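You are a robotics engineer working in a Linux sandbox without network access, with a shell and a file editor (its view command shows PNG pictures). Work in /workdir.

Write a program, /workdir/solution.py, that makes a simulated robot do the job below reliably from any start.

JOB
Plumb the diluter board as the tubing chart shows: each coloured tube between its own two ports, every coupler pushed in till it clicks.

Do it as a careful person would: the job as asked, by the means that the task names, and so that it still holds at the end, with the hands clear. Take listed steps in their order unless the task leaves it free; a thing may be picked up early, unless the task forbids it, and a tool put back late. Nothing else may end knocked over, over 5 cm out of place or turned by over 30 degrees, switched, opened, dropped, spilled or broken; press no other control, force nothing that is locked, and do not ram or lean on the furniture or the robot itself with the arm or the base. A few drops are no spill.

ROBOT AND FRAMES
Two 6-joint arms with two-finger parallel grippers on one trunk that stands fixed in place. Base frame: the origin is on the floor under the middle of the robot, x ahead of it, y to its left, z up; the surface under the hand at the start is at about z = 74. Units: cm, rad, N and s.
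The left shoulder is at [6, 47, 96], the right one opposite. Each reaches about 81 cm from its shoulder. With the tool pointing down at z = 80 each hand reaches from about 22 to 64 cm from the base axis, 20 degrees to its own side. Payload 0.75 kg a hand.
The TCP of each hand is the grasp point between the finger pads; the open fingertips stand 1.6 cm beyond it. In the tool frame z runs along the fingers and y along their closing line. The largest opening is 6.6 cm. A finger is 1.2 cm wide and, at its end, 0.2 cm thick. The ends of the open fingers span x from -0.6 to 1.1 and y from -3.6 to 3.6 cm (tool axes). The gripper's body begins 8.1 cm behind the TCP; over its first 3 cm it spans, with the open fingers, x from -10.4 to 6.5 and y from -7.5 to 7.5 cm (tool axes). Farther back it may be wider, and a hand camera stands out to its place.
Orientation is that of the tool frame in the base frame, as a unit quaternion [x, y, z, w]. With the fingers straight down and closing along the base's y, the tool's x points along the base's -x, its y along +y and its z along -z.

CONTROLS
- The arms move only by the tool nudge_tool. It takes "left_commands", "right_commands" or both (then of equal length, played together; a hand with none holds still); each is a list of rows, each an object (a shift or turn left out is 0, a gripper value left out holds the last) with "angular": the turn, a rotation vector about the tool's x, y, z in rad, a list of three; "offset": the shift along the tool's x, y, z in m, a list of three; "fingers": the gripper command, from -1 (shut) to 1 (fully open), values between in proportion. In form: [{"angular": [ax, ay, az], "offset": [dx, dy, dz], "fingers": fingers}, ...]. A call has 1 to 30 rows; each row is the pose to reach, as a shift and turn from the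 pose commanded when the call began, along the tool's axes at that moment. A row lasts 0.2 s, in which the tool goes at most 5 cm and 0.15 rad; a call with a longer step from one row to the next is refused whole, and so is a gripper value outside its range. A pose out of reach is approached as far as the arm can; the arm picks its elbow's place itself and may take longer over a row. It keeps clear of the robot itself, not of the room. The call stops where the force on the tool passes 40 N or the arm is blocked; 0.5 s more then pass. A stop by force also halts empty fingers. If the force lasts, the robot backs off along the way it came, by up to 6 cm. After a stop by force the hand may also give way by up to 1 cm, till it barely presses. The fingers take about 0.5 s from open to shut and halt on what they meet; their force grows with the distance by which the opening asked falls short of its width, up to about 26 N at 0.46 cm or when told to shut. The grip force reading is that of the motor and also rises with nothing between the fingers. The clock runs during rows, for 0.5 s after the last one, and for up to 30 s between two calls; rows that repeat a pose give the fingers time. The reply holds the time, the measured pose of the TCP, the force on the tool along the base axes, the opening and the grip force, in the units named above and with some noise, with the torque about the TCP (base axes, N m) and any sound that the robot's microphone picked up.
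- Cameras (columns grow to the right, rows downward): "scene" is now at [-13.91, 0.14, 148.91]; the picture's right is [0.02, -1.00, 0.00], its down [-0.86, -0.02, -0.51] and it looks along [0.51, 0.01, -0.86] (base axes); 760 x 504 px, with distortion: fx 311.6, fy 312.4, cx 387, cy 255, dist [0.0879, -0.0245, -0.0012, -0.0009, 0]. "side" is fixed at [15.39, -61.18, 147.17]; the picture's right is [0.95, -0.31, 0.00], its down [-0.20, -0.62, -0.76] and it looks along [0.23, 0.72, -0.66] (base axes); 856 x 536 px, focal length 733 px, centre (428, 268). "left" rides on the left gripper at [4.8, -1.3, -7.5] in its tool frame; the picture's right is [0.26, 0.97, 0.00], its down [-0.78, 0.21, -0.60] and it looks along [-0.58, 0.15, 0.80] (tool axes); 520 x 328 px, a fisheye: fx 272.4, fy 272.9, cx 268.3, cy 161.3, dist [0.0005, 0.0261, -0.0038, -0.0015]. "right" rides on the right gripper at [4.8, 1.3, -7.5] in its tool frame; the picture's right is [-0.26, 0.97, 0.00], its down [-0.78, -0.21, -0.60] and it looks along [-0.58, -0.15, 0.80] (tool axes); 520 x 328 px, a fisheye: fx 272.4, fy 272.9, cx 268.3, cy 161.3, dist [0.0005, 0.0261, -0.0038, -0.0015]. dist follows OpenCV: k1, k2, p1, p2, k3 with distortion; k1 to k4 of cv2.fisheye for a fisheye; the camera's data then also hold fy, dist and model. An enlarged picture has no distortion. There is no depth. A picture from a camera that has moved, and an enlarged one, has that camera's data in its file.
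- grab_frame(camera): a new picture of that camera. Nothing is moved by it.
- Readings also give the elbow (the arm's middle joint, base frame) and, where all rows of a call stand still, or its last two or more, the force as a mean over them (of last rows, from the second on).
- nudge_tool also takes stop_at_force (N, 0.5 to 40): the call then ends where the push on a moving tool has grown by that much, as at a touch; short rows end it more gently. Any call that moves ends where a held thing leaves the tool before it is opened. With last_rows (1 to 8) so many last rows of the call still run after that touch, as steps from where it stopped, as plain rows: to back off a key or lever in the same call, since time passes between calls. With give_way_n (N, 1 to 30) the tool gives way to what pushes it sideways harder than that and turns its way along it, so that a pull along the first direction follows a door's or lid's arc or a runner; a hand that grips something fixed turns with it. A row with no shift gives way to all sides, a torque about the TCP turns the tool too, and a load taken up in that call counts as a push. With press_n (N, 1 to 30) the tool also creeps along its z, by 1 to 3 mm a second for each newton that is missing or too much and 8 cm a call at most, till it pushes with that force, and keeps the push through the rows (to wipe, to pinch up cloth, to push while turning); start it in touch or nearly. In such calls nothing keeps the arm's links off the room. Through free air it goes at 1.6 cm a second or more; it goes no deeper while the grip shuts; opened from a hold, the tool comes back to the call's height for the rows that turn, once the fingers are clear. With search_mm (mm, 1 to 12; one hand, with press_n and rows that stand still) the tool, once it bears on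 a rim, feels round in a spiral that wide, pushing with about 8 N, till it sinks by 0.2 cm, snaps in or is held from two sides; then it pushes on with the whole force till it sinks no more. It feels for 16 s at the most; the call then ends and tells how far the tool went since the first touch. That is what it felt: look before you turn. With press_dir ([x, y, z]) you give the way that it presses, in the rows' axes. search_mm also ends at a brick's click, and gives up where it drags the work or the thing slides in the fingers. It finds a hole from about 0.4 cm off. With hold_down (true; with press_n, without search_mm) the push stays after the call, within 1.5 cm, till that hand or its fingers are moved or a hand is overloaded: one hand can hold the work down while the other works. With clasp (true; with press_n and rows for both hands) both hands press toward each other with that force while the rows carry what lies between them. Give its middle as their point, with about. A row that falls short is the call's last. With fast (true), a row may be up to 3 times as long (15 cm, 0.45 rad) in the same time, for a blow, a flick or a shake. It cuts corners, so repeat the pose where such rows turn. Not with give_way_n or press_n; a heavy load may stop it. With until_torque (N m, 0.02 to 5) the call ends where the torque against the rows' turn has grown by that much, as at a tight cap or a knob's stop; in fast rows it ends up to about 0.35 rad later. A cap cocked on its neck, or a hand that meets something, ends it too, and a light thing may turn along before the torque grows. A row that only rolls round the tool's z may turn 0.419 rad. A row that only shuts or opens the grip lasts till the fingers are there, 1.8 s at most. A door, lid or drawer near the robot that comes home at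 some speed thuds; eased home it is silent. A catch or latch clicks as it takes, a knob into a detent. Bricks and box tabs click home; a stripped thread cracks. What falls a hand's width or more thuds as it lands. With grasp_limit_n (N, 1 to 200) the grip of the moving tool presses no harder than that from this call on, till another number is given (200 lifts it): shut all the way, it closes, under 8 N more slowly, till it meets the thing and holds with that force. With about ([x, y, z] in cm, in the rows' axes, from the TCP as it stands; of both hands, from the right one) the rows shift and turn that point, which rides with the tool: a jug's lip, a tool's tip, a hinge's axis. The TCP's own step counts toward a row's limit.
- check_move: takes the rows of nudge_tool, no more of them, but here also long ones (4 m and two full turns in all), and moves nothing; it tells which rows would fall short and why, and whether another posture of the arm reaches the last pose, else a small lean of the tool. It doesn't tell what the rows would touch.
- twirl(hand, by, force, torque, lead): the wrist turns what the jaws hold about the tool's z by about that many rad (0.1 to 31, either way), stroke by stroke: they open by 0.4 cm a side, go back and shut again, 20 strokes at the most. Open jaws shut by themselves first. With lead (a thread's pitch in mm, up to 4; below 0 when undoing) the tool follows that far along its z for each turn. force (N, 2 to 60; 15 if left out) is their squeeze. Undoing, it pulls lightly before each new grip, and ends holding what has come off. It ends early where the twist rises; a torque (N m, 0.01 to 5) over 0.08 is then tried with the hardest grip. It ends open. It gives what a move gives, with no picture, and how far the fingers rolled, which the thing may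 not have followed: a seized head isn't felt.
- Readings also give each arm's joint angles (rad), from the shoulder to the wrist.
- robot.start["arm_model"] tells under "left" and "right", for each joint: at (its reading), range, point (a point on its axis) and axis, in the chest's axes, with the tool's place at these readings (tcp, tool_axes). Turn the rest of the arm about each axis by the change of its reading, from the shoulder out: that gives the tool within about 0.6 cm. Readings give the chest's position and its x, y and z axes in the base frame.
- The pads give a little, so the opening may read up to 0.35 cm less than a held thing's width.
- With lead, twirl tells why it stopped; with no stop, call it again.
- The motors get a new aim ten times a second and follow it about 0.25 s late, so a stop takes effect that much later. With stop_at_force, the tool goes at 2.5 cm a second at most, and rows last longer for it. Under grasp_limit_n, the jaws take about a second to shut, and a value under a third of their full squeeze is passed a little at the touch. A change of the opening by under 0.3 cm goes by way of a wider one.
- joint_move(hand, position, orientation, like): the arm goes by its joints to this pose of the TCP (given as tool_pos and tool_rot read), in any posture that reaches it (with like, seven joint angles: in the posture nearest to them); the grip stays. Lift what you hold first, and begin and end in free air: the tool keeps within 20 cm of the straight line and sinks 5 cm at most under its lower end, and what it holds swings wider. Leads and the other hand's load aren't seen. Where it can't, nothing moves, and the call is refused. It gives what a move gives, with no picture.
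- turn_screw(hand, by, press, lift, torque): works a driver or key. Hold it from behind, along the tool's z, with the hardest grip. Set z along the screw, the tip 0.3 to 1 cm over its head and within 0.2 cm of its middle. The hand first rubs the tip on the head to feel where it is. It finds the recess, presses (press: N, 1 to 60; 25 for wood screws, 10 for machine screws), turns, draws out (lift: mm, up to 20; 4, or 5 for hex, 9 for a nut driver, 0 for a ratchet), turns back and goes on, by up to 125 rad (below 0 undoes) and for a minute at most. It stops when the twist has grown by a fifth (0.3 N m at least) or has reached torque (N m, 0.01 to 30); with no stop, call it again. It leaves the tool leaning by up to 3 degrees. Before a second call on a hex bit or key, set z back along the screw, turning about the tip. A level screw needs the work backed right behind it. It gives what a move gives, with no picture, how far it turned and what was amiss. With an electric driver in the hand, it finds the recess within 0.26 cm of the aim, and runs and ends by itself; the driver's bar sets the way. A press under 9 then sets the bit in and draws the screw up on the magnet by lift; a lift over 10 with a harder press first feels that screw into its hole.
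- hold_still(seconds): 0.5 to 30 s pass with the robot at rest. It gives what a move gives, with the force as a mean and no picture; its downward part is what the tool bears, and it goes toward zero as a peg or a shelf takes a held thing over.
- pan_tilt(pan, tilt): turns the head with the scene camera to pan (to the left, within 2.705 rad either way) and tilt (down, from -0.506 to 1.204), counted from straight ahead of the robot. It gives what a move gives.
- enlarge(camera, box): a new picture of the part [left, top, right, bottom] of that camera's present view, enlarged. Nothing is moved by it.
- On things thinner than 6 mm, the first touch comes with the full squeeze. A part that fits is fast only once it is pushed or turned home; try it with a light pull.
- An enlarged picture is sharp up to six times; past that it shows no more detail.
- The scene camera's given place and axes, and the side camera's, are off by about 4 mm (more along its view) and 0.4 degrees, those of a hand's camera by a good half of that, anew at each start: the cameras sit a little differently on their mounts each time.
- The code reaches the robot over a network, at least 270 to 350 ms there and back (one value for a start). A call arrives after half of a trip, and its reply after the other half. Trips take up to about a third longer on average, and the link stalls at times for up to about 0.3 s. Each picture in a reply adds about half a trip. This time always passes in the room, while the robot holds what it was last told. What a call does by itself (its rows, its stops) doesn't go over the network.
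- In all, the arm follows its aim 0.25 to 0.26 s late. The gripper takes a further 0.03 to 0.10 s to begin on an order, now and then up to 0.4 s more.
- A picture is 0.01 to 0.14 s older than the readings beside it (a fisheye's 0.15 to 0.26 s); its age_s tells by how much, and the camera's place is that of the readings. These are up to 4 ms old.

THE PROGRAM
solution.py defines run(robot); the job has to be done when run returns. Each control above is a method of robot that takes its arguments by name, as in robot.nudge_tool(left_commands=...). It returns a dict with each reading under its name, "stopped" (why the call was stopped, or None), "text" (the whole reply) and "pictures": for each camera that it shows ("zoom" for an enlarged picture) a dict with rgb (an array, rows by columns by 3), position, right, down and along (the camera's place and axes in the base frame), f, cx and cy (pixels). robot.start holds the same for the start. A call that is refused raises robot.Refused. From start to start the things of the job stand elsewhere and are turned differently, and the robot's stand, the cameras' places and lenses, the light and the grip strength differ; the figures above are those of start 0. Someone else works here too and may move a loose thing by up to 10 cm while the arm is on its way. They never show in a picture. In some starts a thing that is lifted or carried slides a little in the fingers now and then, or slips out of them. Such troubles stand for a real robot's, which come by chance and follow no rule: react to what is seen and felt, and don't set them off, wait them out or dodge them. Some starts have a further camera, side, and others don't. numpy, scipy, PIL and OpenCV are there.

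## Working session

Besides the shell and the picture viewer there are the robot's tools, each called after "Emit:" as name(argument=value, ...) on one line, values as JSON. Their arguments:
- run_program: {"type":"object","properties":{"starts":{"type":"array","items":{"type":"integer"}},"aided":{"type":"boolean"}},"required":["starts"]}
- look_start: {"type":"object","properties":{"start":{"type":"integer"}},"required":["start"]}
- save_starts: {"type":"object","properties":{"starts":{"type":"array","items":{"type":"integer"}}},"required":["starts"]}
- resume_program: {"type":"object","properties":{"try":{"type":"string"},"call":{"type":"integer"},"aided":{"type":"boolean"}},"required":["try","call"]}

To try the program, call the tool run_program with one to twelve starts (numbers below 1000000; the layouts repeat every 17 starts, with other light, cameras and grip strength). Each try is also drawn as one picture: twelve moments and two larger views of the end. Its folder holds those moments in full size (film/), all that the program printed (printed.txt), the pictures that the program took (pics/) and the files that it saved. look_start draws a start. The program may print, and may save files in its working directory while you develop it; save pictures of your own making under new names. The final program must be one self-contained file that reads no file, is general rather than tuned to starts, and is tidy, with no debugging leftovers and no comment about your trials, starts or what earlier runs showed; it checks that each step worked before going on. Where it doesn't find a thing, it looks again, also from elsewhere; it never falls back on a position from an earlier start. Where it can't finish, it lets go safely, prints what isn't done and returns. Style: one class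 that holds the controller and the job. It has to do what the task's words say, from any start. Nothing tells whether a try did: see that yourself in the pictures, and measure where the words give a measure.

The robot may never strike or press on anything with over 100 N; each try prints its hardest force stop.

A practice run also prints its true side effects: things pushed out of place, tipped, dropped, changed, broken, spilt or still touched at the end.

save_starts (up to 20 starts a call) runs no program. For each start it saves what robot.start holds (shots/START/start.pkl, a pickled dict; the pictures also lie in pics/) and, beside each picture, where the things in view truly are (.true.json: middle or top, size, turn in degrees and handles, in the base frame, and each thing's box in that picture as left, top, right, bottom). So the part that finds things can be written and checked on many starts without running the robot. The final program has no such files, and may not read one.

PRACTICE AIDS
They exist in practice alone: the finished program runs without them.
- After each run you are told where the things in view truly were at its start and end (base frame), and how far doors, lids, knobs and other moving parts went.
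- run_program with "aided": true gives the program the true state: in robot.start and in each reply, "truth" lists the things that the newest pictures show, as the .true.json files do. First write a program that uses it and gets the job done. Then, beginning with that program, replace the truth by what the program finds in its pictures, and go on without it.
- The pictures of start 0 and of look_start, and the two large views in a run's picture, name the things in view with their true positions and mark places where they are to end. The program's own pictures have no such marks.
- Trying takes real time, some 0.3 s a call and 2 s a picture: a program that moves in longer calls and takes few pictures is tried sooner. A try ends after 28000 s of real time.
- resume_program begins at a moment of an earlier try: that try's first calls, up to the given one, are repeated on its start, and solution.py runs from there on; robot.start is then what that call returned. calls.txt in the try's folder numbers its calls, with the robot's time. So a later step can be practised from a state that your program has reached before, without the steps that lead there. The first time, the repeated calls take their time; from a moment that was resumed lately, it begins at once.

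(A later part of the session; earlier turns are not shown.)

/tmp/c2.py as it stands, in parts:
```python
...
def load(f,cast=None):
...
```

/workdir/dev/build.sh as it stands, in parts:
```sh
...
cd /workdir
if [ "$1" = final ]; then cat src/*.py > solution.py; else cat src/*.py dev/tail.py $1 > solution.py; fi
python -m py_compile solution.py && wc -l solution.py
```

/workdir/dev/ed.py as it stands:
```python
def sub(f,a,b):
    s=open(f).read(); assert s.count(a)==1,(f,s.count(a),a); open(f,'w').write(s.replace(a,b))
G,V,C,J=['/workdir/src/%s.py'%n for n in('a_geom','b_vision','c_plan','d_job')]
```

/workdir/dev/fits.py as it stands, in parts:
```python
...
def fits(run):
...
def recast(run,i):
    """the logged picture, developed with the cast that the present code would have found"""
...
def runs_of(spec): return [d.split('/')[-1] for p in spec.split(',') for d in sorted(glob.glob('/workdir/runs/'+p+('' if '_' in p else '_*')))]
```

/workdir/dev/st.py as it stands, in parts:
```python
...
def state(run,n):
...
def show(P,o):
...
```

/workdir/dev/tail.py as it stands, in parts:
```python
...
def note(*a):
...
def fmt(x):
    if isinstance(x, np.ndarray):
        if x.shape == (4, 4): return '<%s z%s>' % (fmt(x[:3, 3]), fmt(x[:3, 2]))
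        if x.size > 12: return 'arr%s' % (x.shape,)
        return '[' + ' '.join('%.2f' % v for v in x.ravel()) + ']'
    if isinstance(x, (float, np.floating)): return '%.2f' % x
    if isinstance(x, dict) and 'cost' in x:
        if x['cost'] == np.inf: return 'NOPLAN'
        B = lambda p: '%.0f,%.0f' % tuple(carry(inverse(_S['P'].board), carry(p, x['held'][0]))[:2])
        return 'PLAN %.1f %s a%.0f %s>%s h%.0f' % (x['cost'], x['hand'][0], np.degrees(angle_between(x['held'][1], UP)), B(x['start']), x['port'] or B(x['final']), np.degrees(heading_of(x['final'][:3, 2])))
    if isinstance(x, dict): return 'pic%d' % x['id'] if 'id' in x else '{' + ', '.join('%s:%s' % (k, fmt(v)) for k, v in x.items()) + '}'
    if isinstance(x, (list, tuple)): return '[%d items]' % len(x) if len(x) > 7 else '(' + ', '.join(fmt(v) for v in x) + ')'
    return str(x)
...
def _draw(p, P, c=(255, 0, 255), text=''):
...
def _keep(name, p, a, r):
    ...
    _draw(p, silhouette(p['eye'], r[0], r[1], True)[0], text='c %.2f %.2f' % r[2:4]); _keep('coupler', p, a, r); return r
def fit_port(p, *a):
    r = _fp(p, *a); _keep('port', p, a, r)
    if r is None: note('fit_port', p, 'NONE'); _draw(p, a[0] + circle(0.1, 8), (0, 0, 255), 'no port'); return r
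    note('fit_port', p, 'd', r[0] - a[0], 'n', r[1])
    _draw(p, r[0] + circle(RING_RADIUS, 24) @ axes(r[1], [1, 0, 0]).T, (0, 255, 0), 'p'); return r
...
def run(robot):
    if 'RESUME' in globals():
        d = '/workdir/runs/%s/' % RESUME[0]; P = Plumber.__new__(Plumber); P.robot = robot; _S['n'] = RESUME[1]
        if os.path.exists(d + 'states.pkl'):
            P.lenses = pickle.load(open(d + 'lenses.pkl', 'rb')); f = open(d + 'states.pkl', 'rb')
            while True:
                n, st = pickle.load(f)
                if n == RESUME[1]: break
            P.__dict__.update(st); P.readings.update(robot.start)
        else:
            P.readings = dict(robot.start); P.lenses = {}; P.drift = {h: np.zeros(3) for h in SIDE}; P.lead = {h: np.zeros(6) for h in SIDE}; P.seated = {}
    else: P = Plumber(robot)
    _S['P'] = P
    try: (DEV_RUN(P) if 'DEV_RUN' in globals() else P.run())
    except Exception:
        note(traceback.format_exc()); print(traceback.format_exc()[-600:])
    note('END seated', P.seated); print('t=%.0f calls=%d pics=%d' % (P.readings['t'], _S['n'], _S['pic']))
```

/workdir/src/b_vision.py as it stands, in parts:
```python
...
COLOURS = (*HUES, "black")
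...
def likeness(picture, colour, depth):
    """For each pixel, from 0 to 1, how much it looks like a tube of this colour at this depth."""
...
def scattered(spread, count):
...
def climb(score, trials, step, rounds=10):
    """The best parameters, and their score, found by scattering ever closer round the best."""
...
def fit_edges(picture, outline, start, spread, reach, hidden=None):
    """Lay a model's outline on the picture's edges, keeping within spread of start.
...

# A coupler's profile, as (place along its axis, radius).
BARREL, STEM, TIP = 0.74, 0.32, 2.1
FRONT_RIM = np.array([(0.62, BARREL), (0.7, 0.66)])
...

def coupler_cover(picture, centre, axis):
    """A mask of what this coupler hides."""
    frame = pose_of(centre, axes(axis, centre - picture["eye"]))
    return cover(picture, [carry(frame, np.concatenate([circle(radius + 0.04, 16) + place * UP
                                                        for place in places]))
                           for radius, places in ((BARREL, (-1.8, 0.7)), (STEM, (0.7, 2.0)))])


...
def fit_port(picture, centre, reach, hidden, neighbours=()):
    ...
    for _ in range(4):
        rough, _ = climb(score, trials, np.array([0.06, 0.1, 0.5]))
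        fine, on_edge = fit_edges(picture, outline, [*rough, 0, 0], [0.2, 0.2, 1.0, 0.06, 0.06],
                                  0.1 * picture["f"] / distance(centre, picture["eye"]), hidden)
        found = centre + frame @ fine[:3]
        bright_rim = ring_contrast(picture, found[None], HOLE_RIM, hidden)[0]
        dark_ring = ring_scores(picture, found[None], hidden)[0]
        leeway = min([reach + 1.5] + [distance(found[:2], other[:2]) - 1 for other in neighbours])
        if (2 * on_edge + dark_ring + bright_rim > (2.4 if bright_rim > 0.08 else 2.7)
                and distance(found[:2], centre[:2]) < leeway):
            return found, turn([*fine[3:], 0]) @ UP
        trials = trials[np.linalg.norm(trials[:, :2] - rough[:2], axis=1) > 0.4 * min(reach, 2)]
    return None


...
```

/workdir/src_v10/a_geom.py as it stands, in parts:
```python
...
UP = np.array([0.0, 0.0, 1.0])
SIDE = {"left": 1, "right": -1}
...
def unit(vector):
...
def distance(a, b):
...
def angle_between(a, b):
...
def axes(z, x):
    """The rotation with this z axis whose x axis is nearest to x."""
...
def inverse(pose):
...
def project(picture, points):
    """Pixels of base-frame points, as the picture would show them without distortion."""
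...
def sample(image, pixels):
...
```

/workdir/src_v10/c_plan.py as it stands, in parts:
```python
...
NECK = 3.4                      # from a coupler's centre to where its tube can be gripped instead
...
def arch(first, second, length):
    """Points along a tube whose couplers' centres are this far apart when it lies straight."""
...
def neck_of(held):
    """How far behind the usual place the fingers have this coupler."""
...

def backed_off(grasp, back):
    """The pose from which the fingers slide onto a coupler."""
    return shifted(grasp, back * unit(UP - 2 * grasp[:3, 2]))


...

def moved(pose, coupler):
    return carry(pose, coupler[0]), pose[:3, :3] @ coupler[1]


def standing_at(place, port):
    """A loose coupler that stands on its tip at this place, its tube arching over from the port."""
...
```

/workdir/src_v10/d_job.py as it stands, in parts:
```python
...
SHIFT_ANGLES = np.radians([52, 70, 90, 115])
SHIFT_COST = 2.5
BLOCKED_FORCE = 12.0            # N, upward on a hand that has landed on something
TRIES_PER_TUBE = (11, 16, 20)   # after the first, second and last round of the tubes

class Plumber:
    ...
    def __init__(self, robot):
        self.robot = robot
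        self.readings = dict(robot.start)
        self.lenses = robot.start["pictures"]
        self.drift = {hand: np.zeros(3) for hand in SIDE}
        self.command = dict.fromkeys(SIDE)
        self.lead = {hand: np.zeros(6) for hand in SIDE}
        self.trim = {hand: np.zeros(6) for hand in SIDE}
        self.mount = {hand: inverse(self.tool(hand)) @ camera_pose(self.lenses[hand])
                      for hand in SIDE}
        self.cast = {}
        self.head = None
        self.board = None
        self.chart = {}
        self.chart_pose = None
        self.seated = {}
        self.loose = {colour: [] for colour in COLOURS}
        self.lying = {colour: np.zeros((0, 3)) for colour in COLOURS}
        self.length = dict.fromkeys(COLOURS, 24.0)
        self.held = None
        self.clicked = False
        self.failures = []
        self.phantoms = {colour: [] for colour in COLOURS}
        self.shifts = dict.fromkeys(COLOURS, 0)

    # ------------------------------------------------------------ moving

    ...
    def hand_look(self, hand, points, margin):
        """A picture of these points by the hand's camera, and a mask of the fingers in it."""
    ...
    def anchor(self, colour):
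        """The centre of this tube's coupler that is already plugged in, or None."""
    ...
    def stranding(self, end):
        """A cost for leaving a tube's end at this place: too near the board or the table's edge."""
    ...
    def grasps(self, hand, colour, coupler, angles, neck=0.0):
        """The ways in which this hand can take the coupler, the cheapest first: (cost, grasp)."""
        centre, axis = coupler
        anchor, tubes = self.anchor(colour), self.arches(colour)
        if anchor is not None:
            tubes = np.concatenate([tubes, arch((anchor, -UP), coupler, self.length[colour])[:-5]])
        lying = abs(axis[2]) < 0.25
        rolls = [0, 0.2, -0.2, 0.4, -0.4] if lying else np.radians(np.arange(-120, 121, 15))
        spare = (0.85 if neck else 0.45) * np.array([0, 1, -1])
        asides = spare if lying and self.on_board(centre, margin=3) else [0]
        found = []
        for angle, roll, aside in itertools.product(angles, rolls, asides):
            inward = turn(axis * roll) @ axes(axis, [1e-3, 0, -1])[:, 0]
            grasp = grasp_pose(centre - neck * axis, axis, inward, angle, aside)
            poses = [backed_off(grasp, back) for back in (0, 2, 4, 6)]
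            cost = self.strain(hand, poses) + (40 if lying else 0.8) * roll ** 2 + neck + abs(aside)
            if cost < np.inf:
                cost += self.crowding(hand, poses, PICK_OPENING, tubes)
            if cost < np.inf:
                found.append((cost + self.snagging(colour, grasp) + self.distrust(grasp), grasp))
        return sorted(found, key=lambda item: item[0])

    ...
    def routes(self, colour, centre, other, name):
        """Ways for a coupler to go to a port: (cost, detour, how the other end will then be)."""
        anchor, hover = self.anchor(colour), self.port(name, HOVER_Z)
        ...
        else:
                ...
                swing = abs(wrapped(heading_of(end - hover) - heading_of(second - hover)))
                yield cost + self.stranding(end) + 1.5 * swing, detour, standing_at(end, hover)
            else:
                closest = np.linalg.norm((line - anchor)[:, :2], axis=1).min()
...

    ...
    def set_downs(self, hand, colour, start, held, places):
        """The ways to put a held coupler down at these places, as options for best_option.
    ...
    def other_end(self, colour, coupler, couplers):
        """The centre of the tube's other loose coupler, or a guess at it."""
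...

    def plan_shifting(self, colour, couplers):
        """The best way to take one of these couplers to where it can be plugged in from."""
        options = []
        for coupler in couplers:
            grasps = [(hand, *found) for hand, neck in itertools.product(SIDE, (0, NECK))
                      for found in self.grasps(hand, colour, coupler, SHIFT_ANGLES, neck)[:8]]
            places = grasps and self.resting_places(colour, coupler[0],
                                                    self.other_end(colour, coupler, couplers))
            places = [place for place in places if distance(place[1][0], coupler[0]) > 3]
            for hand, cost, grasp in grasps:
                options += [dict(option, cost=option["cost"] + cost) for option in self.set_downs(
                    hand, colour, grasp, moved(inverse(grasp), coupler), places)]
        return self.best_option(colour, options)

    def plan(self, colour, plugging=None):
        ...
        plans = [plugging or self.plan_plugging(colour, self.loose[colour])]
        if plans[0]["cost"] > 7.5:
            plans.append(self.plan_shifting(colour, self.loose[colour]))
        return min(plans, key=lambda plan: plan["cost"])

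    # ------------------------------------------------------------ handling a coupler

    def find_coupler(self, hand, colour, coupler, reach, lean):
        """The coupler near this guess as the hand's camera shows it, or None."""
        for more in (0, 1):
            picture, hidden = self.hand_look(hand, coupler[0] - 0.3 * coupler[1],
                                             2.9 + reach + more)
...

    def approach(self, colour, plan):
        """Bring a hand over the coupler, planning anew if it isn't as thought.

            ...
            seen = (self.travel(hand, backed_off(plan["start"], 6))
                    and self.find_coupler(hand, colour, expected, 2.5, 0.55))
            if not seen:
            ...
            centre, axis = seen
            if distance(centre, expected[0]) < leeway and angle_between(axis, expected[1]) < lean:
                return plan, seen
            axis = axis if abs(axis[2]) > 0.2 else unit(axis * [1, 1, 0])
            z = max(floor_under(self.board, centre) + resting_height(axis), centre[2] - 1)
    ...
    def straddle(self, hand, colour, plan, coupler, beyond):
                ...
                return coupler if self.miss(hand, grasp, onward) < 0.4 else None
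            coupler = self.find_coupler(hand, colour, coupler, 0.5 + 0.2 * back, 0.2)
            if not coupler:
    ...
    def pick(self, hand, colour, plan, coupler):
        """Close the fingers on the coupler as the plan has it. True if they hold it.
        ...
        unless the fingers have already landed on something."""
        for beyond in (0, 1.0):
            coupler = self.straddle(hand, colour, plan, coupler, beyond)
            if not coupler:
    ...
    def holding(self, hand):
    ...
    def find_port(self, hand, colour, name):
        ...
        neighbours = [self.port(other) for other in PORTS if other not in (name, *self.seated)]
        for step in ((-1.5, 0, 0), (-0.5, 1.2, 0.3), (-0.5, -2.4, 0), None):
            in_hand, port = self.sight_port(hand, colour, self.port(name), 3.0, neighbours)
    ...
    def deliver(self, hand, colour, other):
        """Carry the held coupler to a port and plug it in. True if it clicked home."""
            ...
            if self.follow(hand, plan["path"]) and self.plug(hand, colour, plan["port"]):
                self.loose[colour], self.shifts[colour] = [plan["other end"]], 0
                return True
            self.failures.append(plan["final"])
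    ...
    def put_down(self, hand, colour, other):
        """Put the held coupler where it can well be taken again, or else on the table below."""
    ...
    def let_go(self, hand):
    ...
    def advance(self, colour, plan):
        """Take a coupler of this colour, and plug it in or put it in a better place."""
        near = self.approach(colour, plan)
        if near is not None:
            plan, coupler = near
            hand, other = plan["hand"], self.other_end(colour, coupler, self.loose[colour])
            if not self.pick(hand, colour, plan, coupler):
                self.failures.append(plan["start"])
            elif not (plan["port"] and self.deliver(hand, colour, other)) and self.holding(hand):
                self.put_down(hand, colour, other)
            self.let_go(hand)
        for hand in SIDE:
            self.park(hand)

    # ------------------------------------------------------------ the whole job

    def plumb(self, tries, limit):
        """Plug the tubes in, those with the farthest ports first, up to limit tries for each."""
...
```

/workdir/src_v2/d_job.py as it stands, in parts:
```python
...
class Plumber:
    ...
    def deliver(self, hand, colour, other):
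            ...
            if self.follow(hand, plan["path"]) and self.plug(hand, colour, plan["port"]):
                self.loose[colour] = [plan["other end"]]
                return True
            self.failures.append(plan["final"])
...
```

View /workdir/view/a.png

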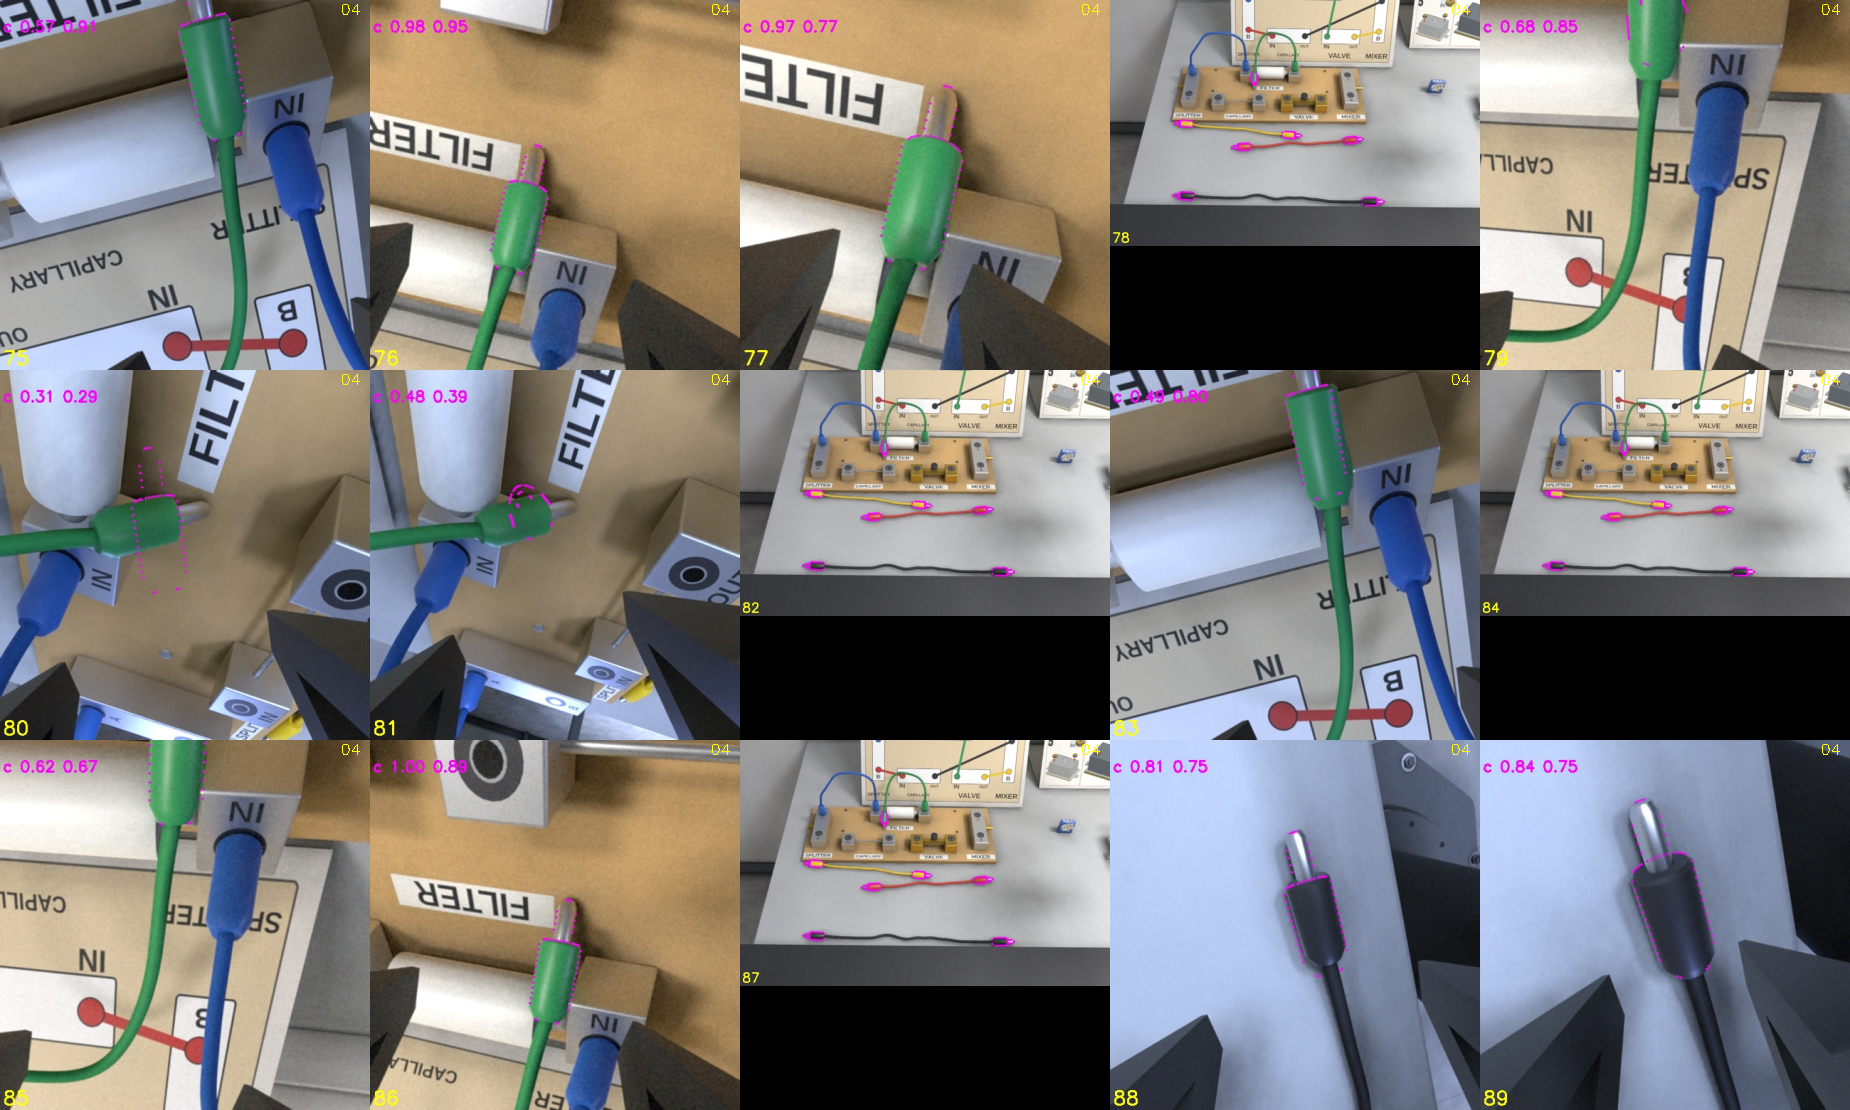

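```bash
cd /workdir && python dev/q8.py 026 027 033 020 019 | cut -c1-150; python dev/s.py 033_start68011 566 666 | grep -v "seen \(red\|gre\|bla\)" | cut -c1-175
```

```text
s/019_start16/ black mixer A not seen
ns/020_start6/ red capillary in not seen
/027_start127 red    capillary in  l head   -0 pred   85 act   45 (err  -40) r 16 at [ 7. 24.] from [-11.  -1.] [-4. 24.]
/027_start124 black  capillary out l head  -78 pred  -91 act  -91 (err   -1) r 29 at [ -5. -27.] from [-23.  23.] [ -7. -13.]
/027_start127 black  capillary out r head   -2 pred  -89 act  -97 (err   -8) r 28 at [ -8. -25.] from [-23.  16.]
ns/020_start4 black  capillary out r head   10 pred  -90 act  -82 (err    8) r 28 at [ -1. -25.] from [-21.   2.] [  2. -28.]
ns/020_start1 blue   filter in     l head  -69 pred -160 act -132 (err   28) r 21 at [-10. -10.] from [-13.   5.] [ 8. 25.]
ns/019_start7 blue   filter in     r head   56 pred  176 act  133 (err  -43) r 21 at [-9. 21.] from [-12. -28.] [-10.   1.]
/027_start126 blue   filter in     r head   57 pred  176 act  132 (err  -44) r 21 at [-10.  22.] from [-10.   1.] [-12. -29.]
/026_start109 blue   filter in     r head   67 pred  175 act  136 (err  -39) r 21 at [-10.  20.] from [-10.   1.] [-12. -29.]
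s/019_start16 blue   filter in     r head   79 pred  168 act   97 (err  -71) r 21 at [ 2. 27.] from [-23.   5.] [-23. -24.]
ns/019_start2 blue   filter in     r head   79 pred  171 act  138 (err  -33) r 21 at [-11.  20.] from [-22.   9.] [-23. -21.]
s/020_start13 blue   filter in     r head   79 pred  170 act  142 (err  -27) r 21 at [-12.  19.] from [-21.   8.] [-25. -21.]
/026_start104 blue   filter in     r head   80 pred  171 act  140 (err  -31) r 21 at [-11.  19.] from [-22.   9.] [-23. -21.]
/027_start121 blue   filter in     r head   80 pred  171 act  117 (err  -54) r 21 at [-5. 25.] from [-22.   9.] [-23. -21.]
/027_start118 blue   filter in     r head   80 pred  168 act  114 (err  -54) r 21 at [-4. 25.] from [-24.   5.] [-23. -25.]
/026_start101 blue   filter in     r head   80 pred  167 act  115 (err  -52) r 21 at [-4. 25.] from [-24.   5.] [-23. -25.]
/027_start115 blue   filter in     r head   80 pred  170 act  146 (err  -24) r 21 at [-12.  18.] from [-21.   8.] [-25. -21.]
/027_start116 blue   filter in     r head   81 pred  171 act  116 (err  -55) r 21 at [-4. 25.] from [-22.  11.] [-23. -19.]
s/019_start14 blue   filter in     r head   81 pred  171 act  116 (err  -55) r 21 at [-4. 25.] from [-22.  10.] [-23. -19.]
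s/019_start13 blue   filter in     r head   90 pred  170 act  136 (err  -34) r 21 at [-10.  20.] from [-21.   8.] [-25. -21.]
ns/019_start4 green  filter out    r head   78 pred  162 act  135 (err  -28) r 19 at [-9.  8.] from [-15. -25.] [-14.   1.]
33_start68004 green  filter out    r head   78 pred  170 act  105 (err  -65) r 10 at [2. 4.] from [-15. -31.] [-11.  -5.]
/026_start110 green  filter out    r head   81 pred  160 act  135 (err  -25) r 19 at [-9.  8.] from [-20. -25.] [-14.   1.]
/027_start128 black  mixer A       r head   68 pred  124 act  111 (err  -13) r 28 at [-6.  7.] from [-28. -24.] [-5.  8.]
s/019_start11 yellow mixer B       r head   90 pred  131 act  108 (err  -22) r 17 at [-9. -3.] from [-23.   8.] [-10. -13.]
/027_start128 yellow mixer B       r head  104 pred  139 act  105 (err  -33) r 13 at [-7. -6.] from [-15.   2.] [-10. -22.]
/027_start114 blue   splitter A    l head -100 pred -150 act -141 (err   10) r 22 at [-14.   5.] from [-21.  -2.] [-12.  26.]
/026_start102 blue   splitter A    l head  -91 pred -154 act -139 (err   14) r 21 at [-13.   5.] from [-22. -17.] [-23.  13.]
ns/020_start0 blue   splitter A    l head  -91 pred -154 act -131 (err   23) r 21 at [-11.   3.] from [-22. -16.] [-23.  13.]
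ns/020_start6 blue   splitter A    l head  -89 pred -153 act -138 (err   15) r 21 at [-12.   5.] from [-25.  11.] [-21. -19.]
/026_start108 blue   splitter A    l head  -89 pred -153 act -139 (err   14) r 21 at [-12.   5.] from [-25.  10.] [-21. -19.]
33_start68011 blue   splitter A    l head  -82 pred -157 act -153 (err    4) r 21 at [-16.   9.] from [-25.  -7.] [-23.  22.]
s/019_start15 blue   splitter A    l head  -79 pred -152 act -134 (err   18) r 21 at [-12.   4.] from [-21.  -7.] [-19.  22.]
s/020_start10 blue   splitter A    l head  -79 pred -155 act -133 (err   22) r 20 at [-11.   4.] from [-23.  16.] [-24. -13.]
/027_start129 blue   splitter A    l head  -79 pred -156 act -134 (err   22) r 20 at [-11.   5.] from [-18.   7.] [-1. 29.]
ns/020_start7 blue   splitter A    l head  -79 pred -154 act -132 (err   22) r 21 at [-11.   3.] from [-23. -13.] [-12.  14.]
ns/019_start4 blue   splitter A    l head  -78 pred -153 act -137 (err   15) r 21 at [-13.   4.] from [-23.  22.] [-21.  -8.]
/026_start112 blue   splitter A    l head  -78 pred -155 act -132 (err   23) r 21 at [-11.   4.] from [-23.  16.] [-24. -14.]
ns/020_start4 blue   splitter A    l head  -78 pred -153 act -134 (err   19) r 21 at [-12.   4.] from [-23.  22.] [-21.  -8.]
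33_start68004 blue   splitter A    l head  -77 pred -153 act -133 (err   20) r 21 at [-11.   3.] from [-23.  22.] [-20.  -7.]
/026_start106 blue   splitter A    l head  -77 pred -153 act -137 (err   16) r 19 at [-10.   6.] from [-22.  -8.] [-22.  22.]
/026_start105 blue   splitter A    l head  -77 pred -155 act -142 (err   13) r 21 at [-14.   6.] from [-22.  10.] [-25. -20.]
s/019_start11 blue   splitter A    l head  -71 pred -152 act -141 (err   11) r 21 at [-13.   6.] from [-26.  -7.] [-23.  23.]
/027_start113 blue   splitter A    l head  -71 pred -154 act -139 (err   15) r 21 at [-12.   5.] from [-24.  -7.] [-19.  23.]
/026_start110 blue   splitter A    l head  -70 pred -152 act -148 (err    4) r 20 at [-14.   8.] from [-20.  -8.] [-23.  22.]
/026_start111 blue   splitter A    l head  -70 pred -153 act -137 (err   15) r 22 at [-13.   4.] from [-22.  -8.] [-19.  21.]
ns/019_start9 blue   splitter A    l head  -69 pred -153 act -143 (err    9) r 21 at [-14.   6.] from [-22.  -8.] [-19.  21.]
/027_start117 blue   splitter A    l head  -69 pred -152 act -133 (err   18) r 20 at [-11.   4.] from [-21.  -8.] [-19.  22.]
/027_start128 blue   splitter A    l head  -69 pred -152 act -141 (err   11) r 20 at [-12.   6.] from [-22.  -8.] [-19.  22.]
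/027_start127 blue   splitter A    l head  -69 pred -152 act -148 (err    4) r 19 at [-13.   9.] from [-23.  22.] [-20.  -8.]
/026_start103 blue   splitter A    l head  -69 pred -154 act -141 (err   13) r 20 at [-12.   7.] from [-23. -17.] [-23.  13.]
/027_start124 blue   splitter A    l head  -68 pred -151 act -137 (err   14) r 20 at [-12.   5.] from [-23.  14.] [-18. -16.]
/026_start107 blue   splitter A    l head  -68 pred -152 act -140 (err   11) r 21 at [-13.   5.] from [-23.  13.] [-18. -16.]
ns/020_start3 blue   splitter A    l head  -67 pred -154 act -149 (err    6) r 18 at [-12.  10.] from [-22.  10.] [-25. -20.]
ns/019_start7 red    splitter B    l head  -99 pred -132 act -108 (err   24) r 17 at [-9.  3.] from [-16.  -3.] [-19.  22.]
/026_start107 red    splitter B    l head  -90 pred -132 act -109 (err   23) r 17 at [-9.  3.] from [-16.  -2.] [-19.  23.]
ns/020_start3 red    splitter B    l head  -87 pred -134 act -108 (err   26) r 17 at [-8.  3.] from [-12.  -3.] [-15.  22.]
/026_start105 green  valve in      l head  -77 pred -129 act -100 (err   28) r 19 at [ -8. -23.] from [-19.  -4.] [-17.  23.]
s/020_start10 green  valve in      r head   19 pred  129 act  104 (err  -25) r 17 at [-9. 13.] from [-11. -17.] [-16.   8.]
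s/019_start15 yellow valve out     l head  -38 pred -142 act  -88 (err   54) r 17 at [ -4. -29.] from [-10.   0.] [-14.  25.]
/026_start102 yellow valve out     l head  -32 pred -144 act  -85 (err   59) r 17 at [ -3. -29.] from [-11.  16.] [-10.  -8.]
ns/020_start0 yellow valve out     l head  -32 pred -144 act  -85 (err   59) r 17 at [ -3. -29.] from [-11.  16.] [-10.  -8.]
ns/020_start7 yellow valve out     l head  -28 pred -152 act  -73 (err   79) r 17 at [  1. -28.] from [-19.  22.] [-13.  -2.]
ns/019_start7 yellow valve out     l head  -27 pred -153 act  -75 (err   78) r 17 at [ -0. -28.] from [-19.  22.] [-13.  -2.]
ns/019_start9 yellow valve out     l head  -23 pred -125 act  -80 (err   45) r 17 at [ -2. -28.] from [-14.  15.] [-10.  -9.]
/026_start111 yellow valve out     l head  -22 pred -127 act  -79 (err   47) r 17 at [ -1. -29.] from [-14.  16.] [-10.  -9.]
/026_start104 yellow valve out     r head  -41 pred -134 act  -78 (err   56) r 18 at [ -1. -29.] from [-14.  16.] [-10.  -9.]
ns/019_start2 yellow valve out     r head  -41 pred -134 act  -79 (err   55) r 17 at [ -1. -29.] from [-14.  16.] [-10.  -9.]
/026_start110 yellow valve out     r head  -32 pred -116 act  -98 (err   18) r 17 at [ -7. -29.] from [-18.   9.] [-10. -14.]
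214
===== 033_start68011
566.0 #247 drive l 35 to [28.00 45.00 102.00] err [-0.16 0.02 0.18] dq (-1, -13, 4, 1, -1, -5) w 4.98 F (6, 0, 2) 
566.0 #247 < advance None 
566.0 #248 seen yellow pic75 [43.33 15.55 74.74] [-0.13 0.99 -0.00] true-seen [0.67 -0.25 -0.04]
566.0 #248 seen yellow pic75 [46.09 -9.08 74.74] [-0.00 -1.00 -0.00] true-seen [0.41 -0.42 -0.04]
566.0 #248 > advance yellow PLAN 12.1 r a90 -9,-11>-19,-31 h-102
566.0 #248 > approach yellow PLAN 12.1 r a90 -9,-11>-19,-31 h-102
586.2 #250 drive r 24 to [44.33 -8.38 82.08] err [-0.18 0.05 0.07] dq (3, -3, 3, 0, 2, -1) w 4.98 F (-4, -5, 3) 
586.2 #251 fit_coupler pic76 yellow at [45.34 -8.74 75.07] d [-0.75 0.35 0.33] ax [-0.03 -1.00 0.09] deg 5.30 m 0.80 0.80
586.2 #251 < approach (PLAN 12.1 r a90 -9,-11>-19,-31 h-102, ([45.34 -8.74 75.07], [-0.03 -1.00 0.09])) 
586.2 #251 > pick right yellow PLAN 12.1 r a90 -9,-11>-19,-31 h-102 ([45.34 -8.74 75.07], [-0.03 -1.00 0.09])
590.1 #252 drive r 8 to [44.61 -7.76 78.68] err [0.01 0.08 0.08] dq (1, -1, 0, -3, -2, -1) w 2.66 F (-5, -6, 2) 
590.1 #253 fit_coupler pic77 yellow at [45.37 -8.73 74.90] d [0.02 0.01 -0.17] ax [-0.02 -1.00 0.05] deg 2.39 m 0.74 0.88
593.0 #254 drive r 7 to [45.21 -7.95 76.42] err [0.03 -0.02 0.05] dq (-2, 0, -5, 10, 5, -7) w 2.66 F (-5, -6, 3) 
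593.0 #255 fit_coupler pic78 yellow at [45.32 -8.77 74.93] d [-0.04 -0.04 0.03] ax [-0.02 -1.00 0.04] deg 0.57 m 0.69 0.86
595.0 #256 grip r 0 -> 1.10 28.90
595.0 #256 < pick True 
595.0 #256 > put_down right yellow [43.33 15.55 74.74]
604.5 #257 !! stopped in row 4 (right hand): the held thing left the tool stopped in row 4 (right hand): the held thing left the tool
604.5 #257 drive r 22 to [36.71 -28.56 76.82] err [8.25 21.02 1.83] dq (369, 361, -731, -439, 196, 448) w 0.00 F (-1, -2, 2) STOPPED
604.5 #257 < put_down None 
604.5 #257 > let_go right
605.7 #258 grip r 2.70 -> 2.70 0.10
608.5 #260 drive r 5 to [43.38 -7.34 83.07] err [-0.08 0.01 -0.34] dq (1, 7, -3, 3, 1, 2) w 2.70 F (6, 6, -3) 
608.5 #260 < let_go None 
614.1 #261 drive r 24 to [28.00 -45.00 102.00] err [-0.16 0.17 0.06] dq (4, -7, 3, 4, 1, -2) w 5.02 F (5, 1, 1) 
614.1 #261 < advance None 
614.1 #262 seen yellow pic79 [43.38 15.98 74.74] [-0.11 0.99 -0.00] true-seen [0.62 -0.28 -0.04]
614.1 #262 seen yellow pic79 [46.09 -8.63 74.74] [-0.00 -1.00 -0.00] true-seen [0.41 -0.47 -0.04]
614.1 #262 > advance yellow PLAN 17.4 r a90 -9,-10>-23,-31 h-108
614.1 #262 > approach yellow PLAN 17.4 r a90 -9,-10>-23,-31 h-108
633.6 #264 drive r 24 to [44.33 -7.92 82.08] err [-0.28 0.19 0.04] dq (7, -4, 6, -3, -4, 3) w 5.02 F (-5, -6, 2) 
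633.6 #265 fit_coupler pic80 yellow at [45.35 -8.30 75.08] d [-0.74 0.32 0.34] ax [-0.03 -1.00 0.09] deg 5.33 m 0.79 0.80
633.6 #265 < approach (PLAN 17.4 r a90 -9,-10>-23,-31 h-108, ([45.35 -8.30 75.08], [-0.03 -1.00 0.09])) 
633.6 #265 > pick right yellow PLAN 17.4 r a90 -9,-10>-23,-31 h-108 ([45.35 -8.30 75.08], [-0.03 -1.00 0.09])
637.5 #266 drive r 8 to [44.62 -7.33 78.68] err [-0.01 0.04 0.18] dq (2, -3, 1, -4, 2, 1) w 2.70 F (-5, -4, 2) 
637.5 #267 fit_coupler pic81 yellow at [45.36 -8.33 74.89] d [0.02 -0.02 -0.18] ax [-0.02 -1.00 0.05] deg 2.15 m 0.74 0.88
640.4 #268 drive r 7 to [45.21 -7.54 76.41] err [0.16 0.06 0.15] dq (-2, -2, 0, -2, -5, 2) w 2.70 F (-3, -4, 2) 
642.4 #269 drive r 6 to [45.21 -7.54 76.41] err [0.03 -0.04 -0.11] dq (-1, 3, -1, 2, 0, -5) w 2.70 F (-5, -6, 1) 
642.4 #270 fit_coupler pic82 yellow at [45.33 -8.36 74.93] d [-0.03 -0.03 0.04] ax [-0.02 -1.00 0.03] deg 1.17 m 0.71 0.86
644.5 #271 grip r 0 -> 1.37 28.80
644.5 #271 < pick True 
644.5 #271 > put_down right yellow [43.38 15.98 74.74]
658.3 #272 drive r 23 to [32.83 -28.55 76.75] err [-0.04 0.01 -0.10] dq (-3, 4, -2, 11, 2, -3) w 1.37 F (2, 1, 3) 
658.3 #272 < put_down None 
658.3 #272 > let_go right
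659.5 #273 grip r 2.70 -> 2.66 0.20
661.3 #274 drive r 5 to [32.83 -28.57 81.58] err [-0.01 -0.08 -0.08] dq (-5, 0, 4, 9, -6, -5) w 2.66 F (-1, 0, -4) 
661.3 #274 < let_go None 
```

```bash
cd /workdir && python - <<'E'
exec(open('dev/ed.py').read())
sub(V,'''def coupler_cover(picture, centre, axis):''','''def fit_tube(picture, colour, centre, axis, reach, hidden):
    """Find a stretch of tube within reach of a guess, its width telling how far off it is.

    Returns a point of it and its direction, or None."""
    depth = distance(centre, picture["eye"])
    like = likeness(picture, colour, depth) * (1 - hidden)
    ray, sideways, _ = axes(np.cross(axis, centre - picture["eye"]), axis)[:, [0, 2, 1]].T
    ray = unit(centre - picture["eye"])
    run = np.repeat(np.linspace(-1.5, 1.5, 11), 2)[:, None]
    signs = np.tile([1, -1], 11)[:, None]
    spread = np.array([max(reach, 1.5), reach, 0.7, 0.15])

    def outline(parameters, radius=TUBE):
        away, aside, slant, bend = np.moveaxis(parameters, -1, 0)[..., None, None]
        spine = centre + away * ray + run * axis + (aside + slant * run + bend * run ** 2) * sideways
        outward = signs * unit(np.cross(axis + (slant + 2 * bend * run) * sideways,
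                                        spine - picture["eye"]))
        return spine + radius * outward, outward

    def score(trials):
        inside, outside = (sample(like, project(picture, outline(trials, TUBE + gap)[0]))
                           for gap in (-0.08, 0.08))
        return (inside - outside).mean(axis=1) - 0.05 * ((trials / spread) ** 2).sum(axis=1)

    rough, match = climb(score, scattered(spread, 4000 * reach), np.array([0.6, 0.1, 0.1, 0.04]))
    fine, on_edge = fit_edges(picture, outline, rough, [1.5, 0.2, 0.1, 0.04],
                              0.06 * picture["f"] / depth, hidden)
    if match < 0.4 or on_edge < 0.6:
        return None
    return centre + fine[0] * ray + fine[1] * sideways, unit(axis + fine[2] * sideways)


def coupler_cover(picture, centre, axis):''')
sub(V,'''    ray, sideways, _ = axes(np.cross(axis, centre - picture["eye"]), axis)[:, [0, 2, 1]].T
    ray = unit(centre - picture["eye"])
''','''    ray = unit(centre - picture["eye"])
    sideways = unit(np.cross(axis, ray))
''')
sub(V,'''# A coupler's profile, as (place along its axis, radius).
BARREL, STEM, TIP = 0.74, 0.32, 2.1''','''# A coupler's profile, as (place along its axis, radius).
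BARREL, STEM, TUBE, TIP = 0.74, 0.32, 0.3, 2.1''')
E
cat > dev/c6.py <<'E'
exec(open('/workdir/dev/fits.py').read())
# tube fits just behind well-fitted loose couplers, from disturbed guesses
rng=np.random.default_rng(0); res={}
for run in runs_of(sys.argv[1]):
    for name,i,a,r in fits(run):
        if name!='coupler' or len(a)>6 or r[3]<0.9 or a[3]<2: continue
        p=recast(run,i); c=r[0]-4.0*r[1]; u=project(p,c-1.2*r[1]); h,w=p['shade'].shape
        if not(0<u[0]<w and 0<u[1]<h): continue
        ray=unit(c-p['eye']); side=unit(np.cross(r[1],ray))
        t0=time.time(); f=fit_tube(p,a[0],c+rng.uniform(-2,2)*ray+rng.uniform(-1.5,1.5)*side,unit(r[1]+rng.uniform(-.3,.3)*side),3.5,a[5])
        res.setdefault(a[0],[]).append(np.nan if f is None else (f[0]-c)@ray)
for c,v in res.items(): v=np.array(v); print(c,len(v),'none',np.isnan(v).sum(),np.nanpercentile(v,[2,10,50,90,98]))
print(time.time()-t0)
E
python dev/c6.py 026,033
```

```text
blue 27 none 0 [0.75 1.04 1.38 1.54 1.63]
green 28 none 0 [0.24 0.77 1.13 1.58 2.22]
black 18 none 0 [0.6  0.93 1.27 1.4  1.45]
red 28 none 0 [0.88 0.98 1.31 1.72 1.84]
yellow 25 none 0 [1.26 1.37 1.81 2.22 3.21]
0.12912368774414062
```

```bash
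cd /workdir && python - <<'E'
exec(open('dev/ed.py').read())
sub(V,'0.74, 0.32, 0.3, 2.1','0.74, 0.32, 0.27, 2.1')
sub(V,'''        if (2 * on_edge + dark_ring + bright_rim > (2.4 if bright_rim > 0.08 else 2.7)
                and distance''','''        if (2 * on_edge + dark_ring + bright_rim > (2.4 if bright_rim > 0.08 or reach < 1 else 2.7)
                and distance''')
sub(J,'''        for step in ((-1.5, 0, 0), (-0.5, 1.2, 0.3), (-0.5, -2.4, 0), None):''',
'''        for step in ((-1.5, 0, 0), (-0.8, 1.2, 0.3), (-0.5, -2.4, 0), (-1.5, 1.2, 0), None):''')
# planning by the arch
sub(C,'''def moved(pose, coupler):''','''def straightened(curve, index):
    """The coupler at the curve's end, were the tube straight from this point on, and how far."""
    axis = unit(curve[index + 1] - curve[index - 1])
    neck = np.linalg.norm(np.diff(curve[index:], axis=0), axis=1).sum() + TIP
    return (curve[index] + neck * axis, axis), neck


def moved(pose, coupler):''')
sub(J,'''            tubes = np.concatenate([tubes, arch((anchor, -UP), coupler, self.length[colour])[:-5]])
''','''            own = arch((anchor, -UP), coupler, self.length[colour])
            tubes = np.concatenate([tubes, own[:-5 - 8 * (neck > NECK)]])
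''')
sub(J,'''    def plan_shifting(self, colour, couplers):
        """The best way to take one of these couplers to where it can be plugged in from."""
        options = []
        for coupler in couplers:
            grasps = [(hand, *found) for hand, neck in itertools.product(SIDE, (0, NECK))
                      for found in self.grasps(hand, colour, coupler, SHIFT_ANGLES, neck)[:8]]
''','''    def plan_shifting(self, colour, couplers, by_arch=False):
        """The best way to take one of these couplers to where it can be plugged in from.

        by_arch takes the tube where it arches over from its port, clear of the board's parts."""
        options = []
        for coupler in couplers:
            holds = [(coupler, 0), (coupler, NECK)]
            if by_arch:
                curve = arch((self.anchor(colour), -UP), coupler, self.length[colour])
                holds = [straightened(curve, index) for index in (15, 17, 19)]
            grasps = [(hand, end, *found) for hand, (end, neck) in itertools.product(SIDE, holds)
                      for found in self.grasps(hand, colour, end, SHIFT_ANGLES, neck)[:8]]
''')
sub(J,'''            for hand, cost, grasp in grasps:
                options += [dict(option, cost=option["cost"] + cost) for option in self.set_downs(
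                    hand, colour, grasp, moved(inverse(grasp), coupler), places)]''','''            for hand, end, cost, grasp in grasps:
                options += [dict(option, cost=option["cost"] + cost) for option in self.set_downs(
                    hand, colour, grasp, moved(inverse(grasp), end), places)]''')
sub(J,'''        if plans[0]["cost"] > 7.5:
            plans.append(self.plan_shifting(colour, self.loose[colour]))
        return min(plans, key=lambda plan: plan["cost"])
''','''        if plans[0]["cost"] > 7.5:
            plans.append(self.plan_shifting(colour, self.loose[colour]))
        best = min(plans, key=lambda plan: plan["cost"])
        if self.anchor(colour) is not None and (self.misses[colour] % 3 == 2 or best["cost"] > 25):
            freeing = self.plan_shifting(colour, self.loose[colour], by_arch=True)
            return freeing if freeing["cost"] < np.inf else best
        return best
''')
sub(J,'''        self.shifts = dict.fromkeys(COLOURS, 0)
''','''        self.shifts = dict.fromkeys(COLOURS, 0)
        self.misses = dict.fromkeys(COLOURS, 0)
''')
sub(J,'''    def find_coupler(self, hand, colour, coupler, reach, lean):
        """The coupler near this guess as the hand's camera shows it, or None."""
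        for more in (0, 1):
''','''    def find_coupler(self, hand, colour, plan, coupler, reach, lean):
        """The coupler near this guess as the hand's camera shows it, or None.

        Where the plan takes the tube by its arch, it is the tube that is looked for."""
        if by_its_arch(plan):
            neck = neck_of(plan["held"])
            spot = coupler[0] - neck * coupler[1]
            picture, hidden = self.hand_look(hand, spot, 3.5 + reach)
            seen = fit_tube(picture, colour, spot, coupler[1], 1.5 + reach, hidden)
            return seen and (seen[0] + neck * seen[1], seen[1])
        for more in (0, 1):
''')
sub(C,'''def backed_off(grasp, back):''','''def by_its_arch(plan):
    return neck_of(plan["held"]) > NECK + 0.5


def backed_off(grasp, back):''')
sub(J,'self.find_coupler(hand, colour, expected, 2.5, 0.55))','self.find_coupler(hand, colour, plan, expected, 2.5, 0.55))')
sub(J,'self.find_coupler(hand, colour, coupler, 0.5 + 0.2 * back, 0.2)','self.find_coupler(hand, colour, plan, coupler, 0.5 + 0.2 * back, 0.2)')
sub(J,'''            if distance(centre, expected[0]) < leeway and angle_between(axis, expected[1]) < lean:
                return plan, seen
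''','''            offset = distance(centre, expected[0])
            if by_its_arch(plan) or (offset < leeway and angle_between(axis, expected[1]) < lean):
                return plan, seen
            centre = expected[0] if offset < 2 else centre
''')
sub(J,'''        for beyond in (0, 1.0):
''','''        for beyond in np.add((0, 1.0), 0.7 * by_its_arch(plan)):
''')
sub(J,'''        near = self.approach(colour, plan)
        if near is not None:
            plan, coupler = near
            hand, other = plan["hand"], self.other_end(colour, coupler, self.loose[colour])
            if not self.pick(hand, colour, plan, coupler):
                self.failures.append(plan["start"])
            elif not (plan["port"] and self.deliver(hand, colour, other)) and self.holding(hand):
                self.put_down(hand, colour, other)
            self.let_go(hand)
''','''        near = self.approach(colour, plan)
        self.misses[colour] += 1
        if near is not None:
            plan, coupler = near
            hand, other = plan["hand"], self.other_end(colour, coupler, self.loose[colour])
            picked = self.pick(hand, colour, plan, coupler)
            plugged = picked and plan["port"] and self.deliver(hand, colour, other)
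            if picked and not plugged and self.holding(hand):
                self.put_down(hand, colour, other)
            if plugged:
                self.shifts[colour] = self.misses[colour] = 0
            elif not (picked and self.holding(hand)):
                self.failures.append(plan["start"])
            self.let_go(hand)
''')
sub(J,'''                self.loose[colour], self.shifts[colour] = [plan["other end"]], 0
''','''                self.loose[colour] = [plan["other end"]]
''')
sub(J,'''                yield cost + self.stranding(end) + 1.5 * swing, detour, standing_at(end, hover)
''','''                cost += self.stranding(end) + 1.5 * swing + BACK_ROW_COST * ("filter" in name)
                yield cost, detour, standing_at(end, hover)
''')
sub(J,'''SHIFT_COST = 2.5
''','''SHIFT_COST = 2.5
BACK_ROW_COST = 5.0             # for a first coupler there: the other may get stuck on the board
''')
s=open('dev/tail.py').read()
s=s.replace("def fit_port(p, *a):","""_ft = fit_tube
def fit_tube(p, *a):
    r = _ft(p, *a); _keep('tube', p, a, r); _draw(p, a[1] + np.outer(np.linspace(-1.5, 1.5, 9), a[2]), (0, 0, 255))
    note('fit_tube', p, a[0], *(('at', r[0], 'd', r[0] - a[1], 'ax', r[1]) if r else ('NONE',)))
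    if r: _draw(p, r[0] + np.outer(np.linspace(-1.5, 1.5, 9), r[1]), text='tube')
    return r
def fit_port(p, *a):""",1)
s=s.replace("return 'PLAN %.1f %s a%.0f %s>%s h%.0f' % (x['cost'], x['hand'][0],","return 'PLAN %.1f %s a%.0f %s>%s h%.0f' % (x['cost'], x['hand'][0] + (' neck%.0f' % neck_of(x['held']) if neck_of(x['held']) > 1 else ''),")
s=s.replace("P.__dict__.update(st); P.readings.update(robot.start)","P.misses = dict.fromkeys(COLOURS, 0); P.__dict__.update(st); P.readings.update(robot.start)")
open('dev/tail.py','w').write(s)
E
cat > dev/c7.py <<'E'
exec(open('/workdir/dev/st.py').read())
for n in (165,492,562,590):
    P=state('033_start68004',n); P.failures=[]; t0=time.time(); c=P.loose['green']
    o=P.plan_shifting('green',c,True); print(n,c,show(P,o),time.time()-t0)
    if o['cost']<np.inf: print('   neck',neck_of(o['held']),'start',o['start'][:3,3],o['start'][:3,2],o['start'][:3,0],'final',o['final'][:3,3],o['final'][:3,2],len(o['path']))
    cur=arch((P.anchor('green'),-UP),c[0],P.length['green']); print(P.length['green'],cur[[12,15,17,19]])
E
python dev/c7.py; python - <<'E'
import pickle
for i in (55,184):
    t=pickle.load(open('/workdir/runs/033_start68004/dbg/%03d.pkl'%i,'rb'))[4]; print([x for x in t if x['name']=='green tube'])
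E
```

```text
165 [(array([52.56,  5.01, 77.19]), array([-0.06,  0.04, -1.  ]))] 20.7 l a70 2,6>-12,-0 h-20 0.9003522396087646
   neck 8.405371415454889 start [52.63  3.51 86.76] [ 0.77 -0.24 -0.59] [-0.41  0.52 -0.75] final [43.63 -0.65 84.3 ] [ 0.51 -0.19 -0.84] 17
26.63662133498786 [[54.17 -0.14 89.11]
 [53.76  1.63 88.24]
 [53.49  2.71 87.06]
 [53.23  3.64 85.4 ]]
492 [(array([52.51,  4.97, 77.19]), array([-0.07,  0.02, -1.  ]))] 23.0 l a70 2,6>-12,-0 h-20 1.007472276687622
   neck 8.394912693829339 start [52.64  3.58 86.76] [ 0.77 -0.23 -0.59] [-0.42  0.51 -0.75] final [43.62 -0.65 84.29] [ 0.51 -0.19 -0.84] 17
26.63662133498786 [[54.19 -0.06 89.11]
 [53.79  1.71 88.24]
 [53.52  2.8  87.06]
 [53.25  3.72 85.4 ]]
562 [(array([51.04, 12.73, 76.75]), array([-0.01,  0.62, -0.79]))] 22.4 l a70 -0,12>-12,-0 h-20 0.8703773021697998
   neck 7.786083546986151 start [51.07  6.75 83.63] [ 0.68 -0.01 -0.73] [-0.41  0.83 -0.38] final [43.28 -0.53 83.8 ] [ 0.51 -0.19 -0.84] 30
26.63662133498786 [[53.14  1.22 85.71]
 [52.4   3.86 84.7 ]
 [51.95  5.66 83.67]
 [51.56  7.45 82.4 ]]
590 [(array([50.27, 11.46, 76.92]), array([-0.06,  0.49, -0.87]))] 27.1 l a70 -1,11>-12,-0 h-20 0.9224045276641846
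   neck 8.102868778722891 start [51.04  6.41 84.86] [ 0.33 -0.29 -0.9 ] [-0.32  0.86 -0.39] final [43.46 -0.59 84.06] [ 0.51 -0.19 -0.84] 27
26.63662133498786 [[53.    0.94 86.85]
 [52.17  3.43 85.89]
 [51.64  5.12 84.82]
 [51.17  6.78 83.42]]
[{'name': 'green tube', 'centre': [58.3, 0.2, 83.1], 'corners': [[54.5, 4.9, 78.1], [55.9, -5.1, 80.7], [59.0, -3.4, 85.7], [60.4, 3.4, 83.5]], 'top_z': 85.8}]
[{'name': 'green tube', 'centre': [55.8, 2.7, 82.4], 'corners': [[52.3, 11.4, 77.7], [55.9, -5.0, 80.7], [56.7, -4.0, 84.4], [52.3, 11.4, 77.7]], 'top_z': 85.1}]
```

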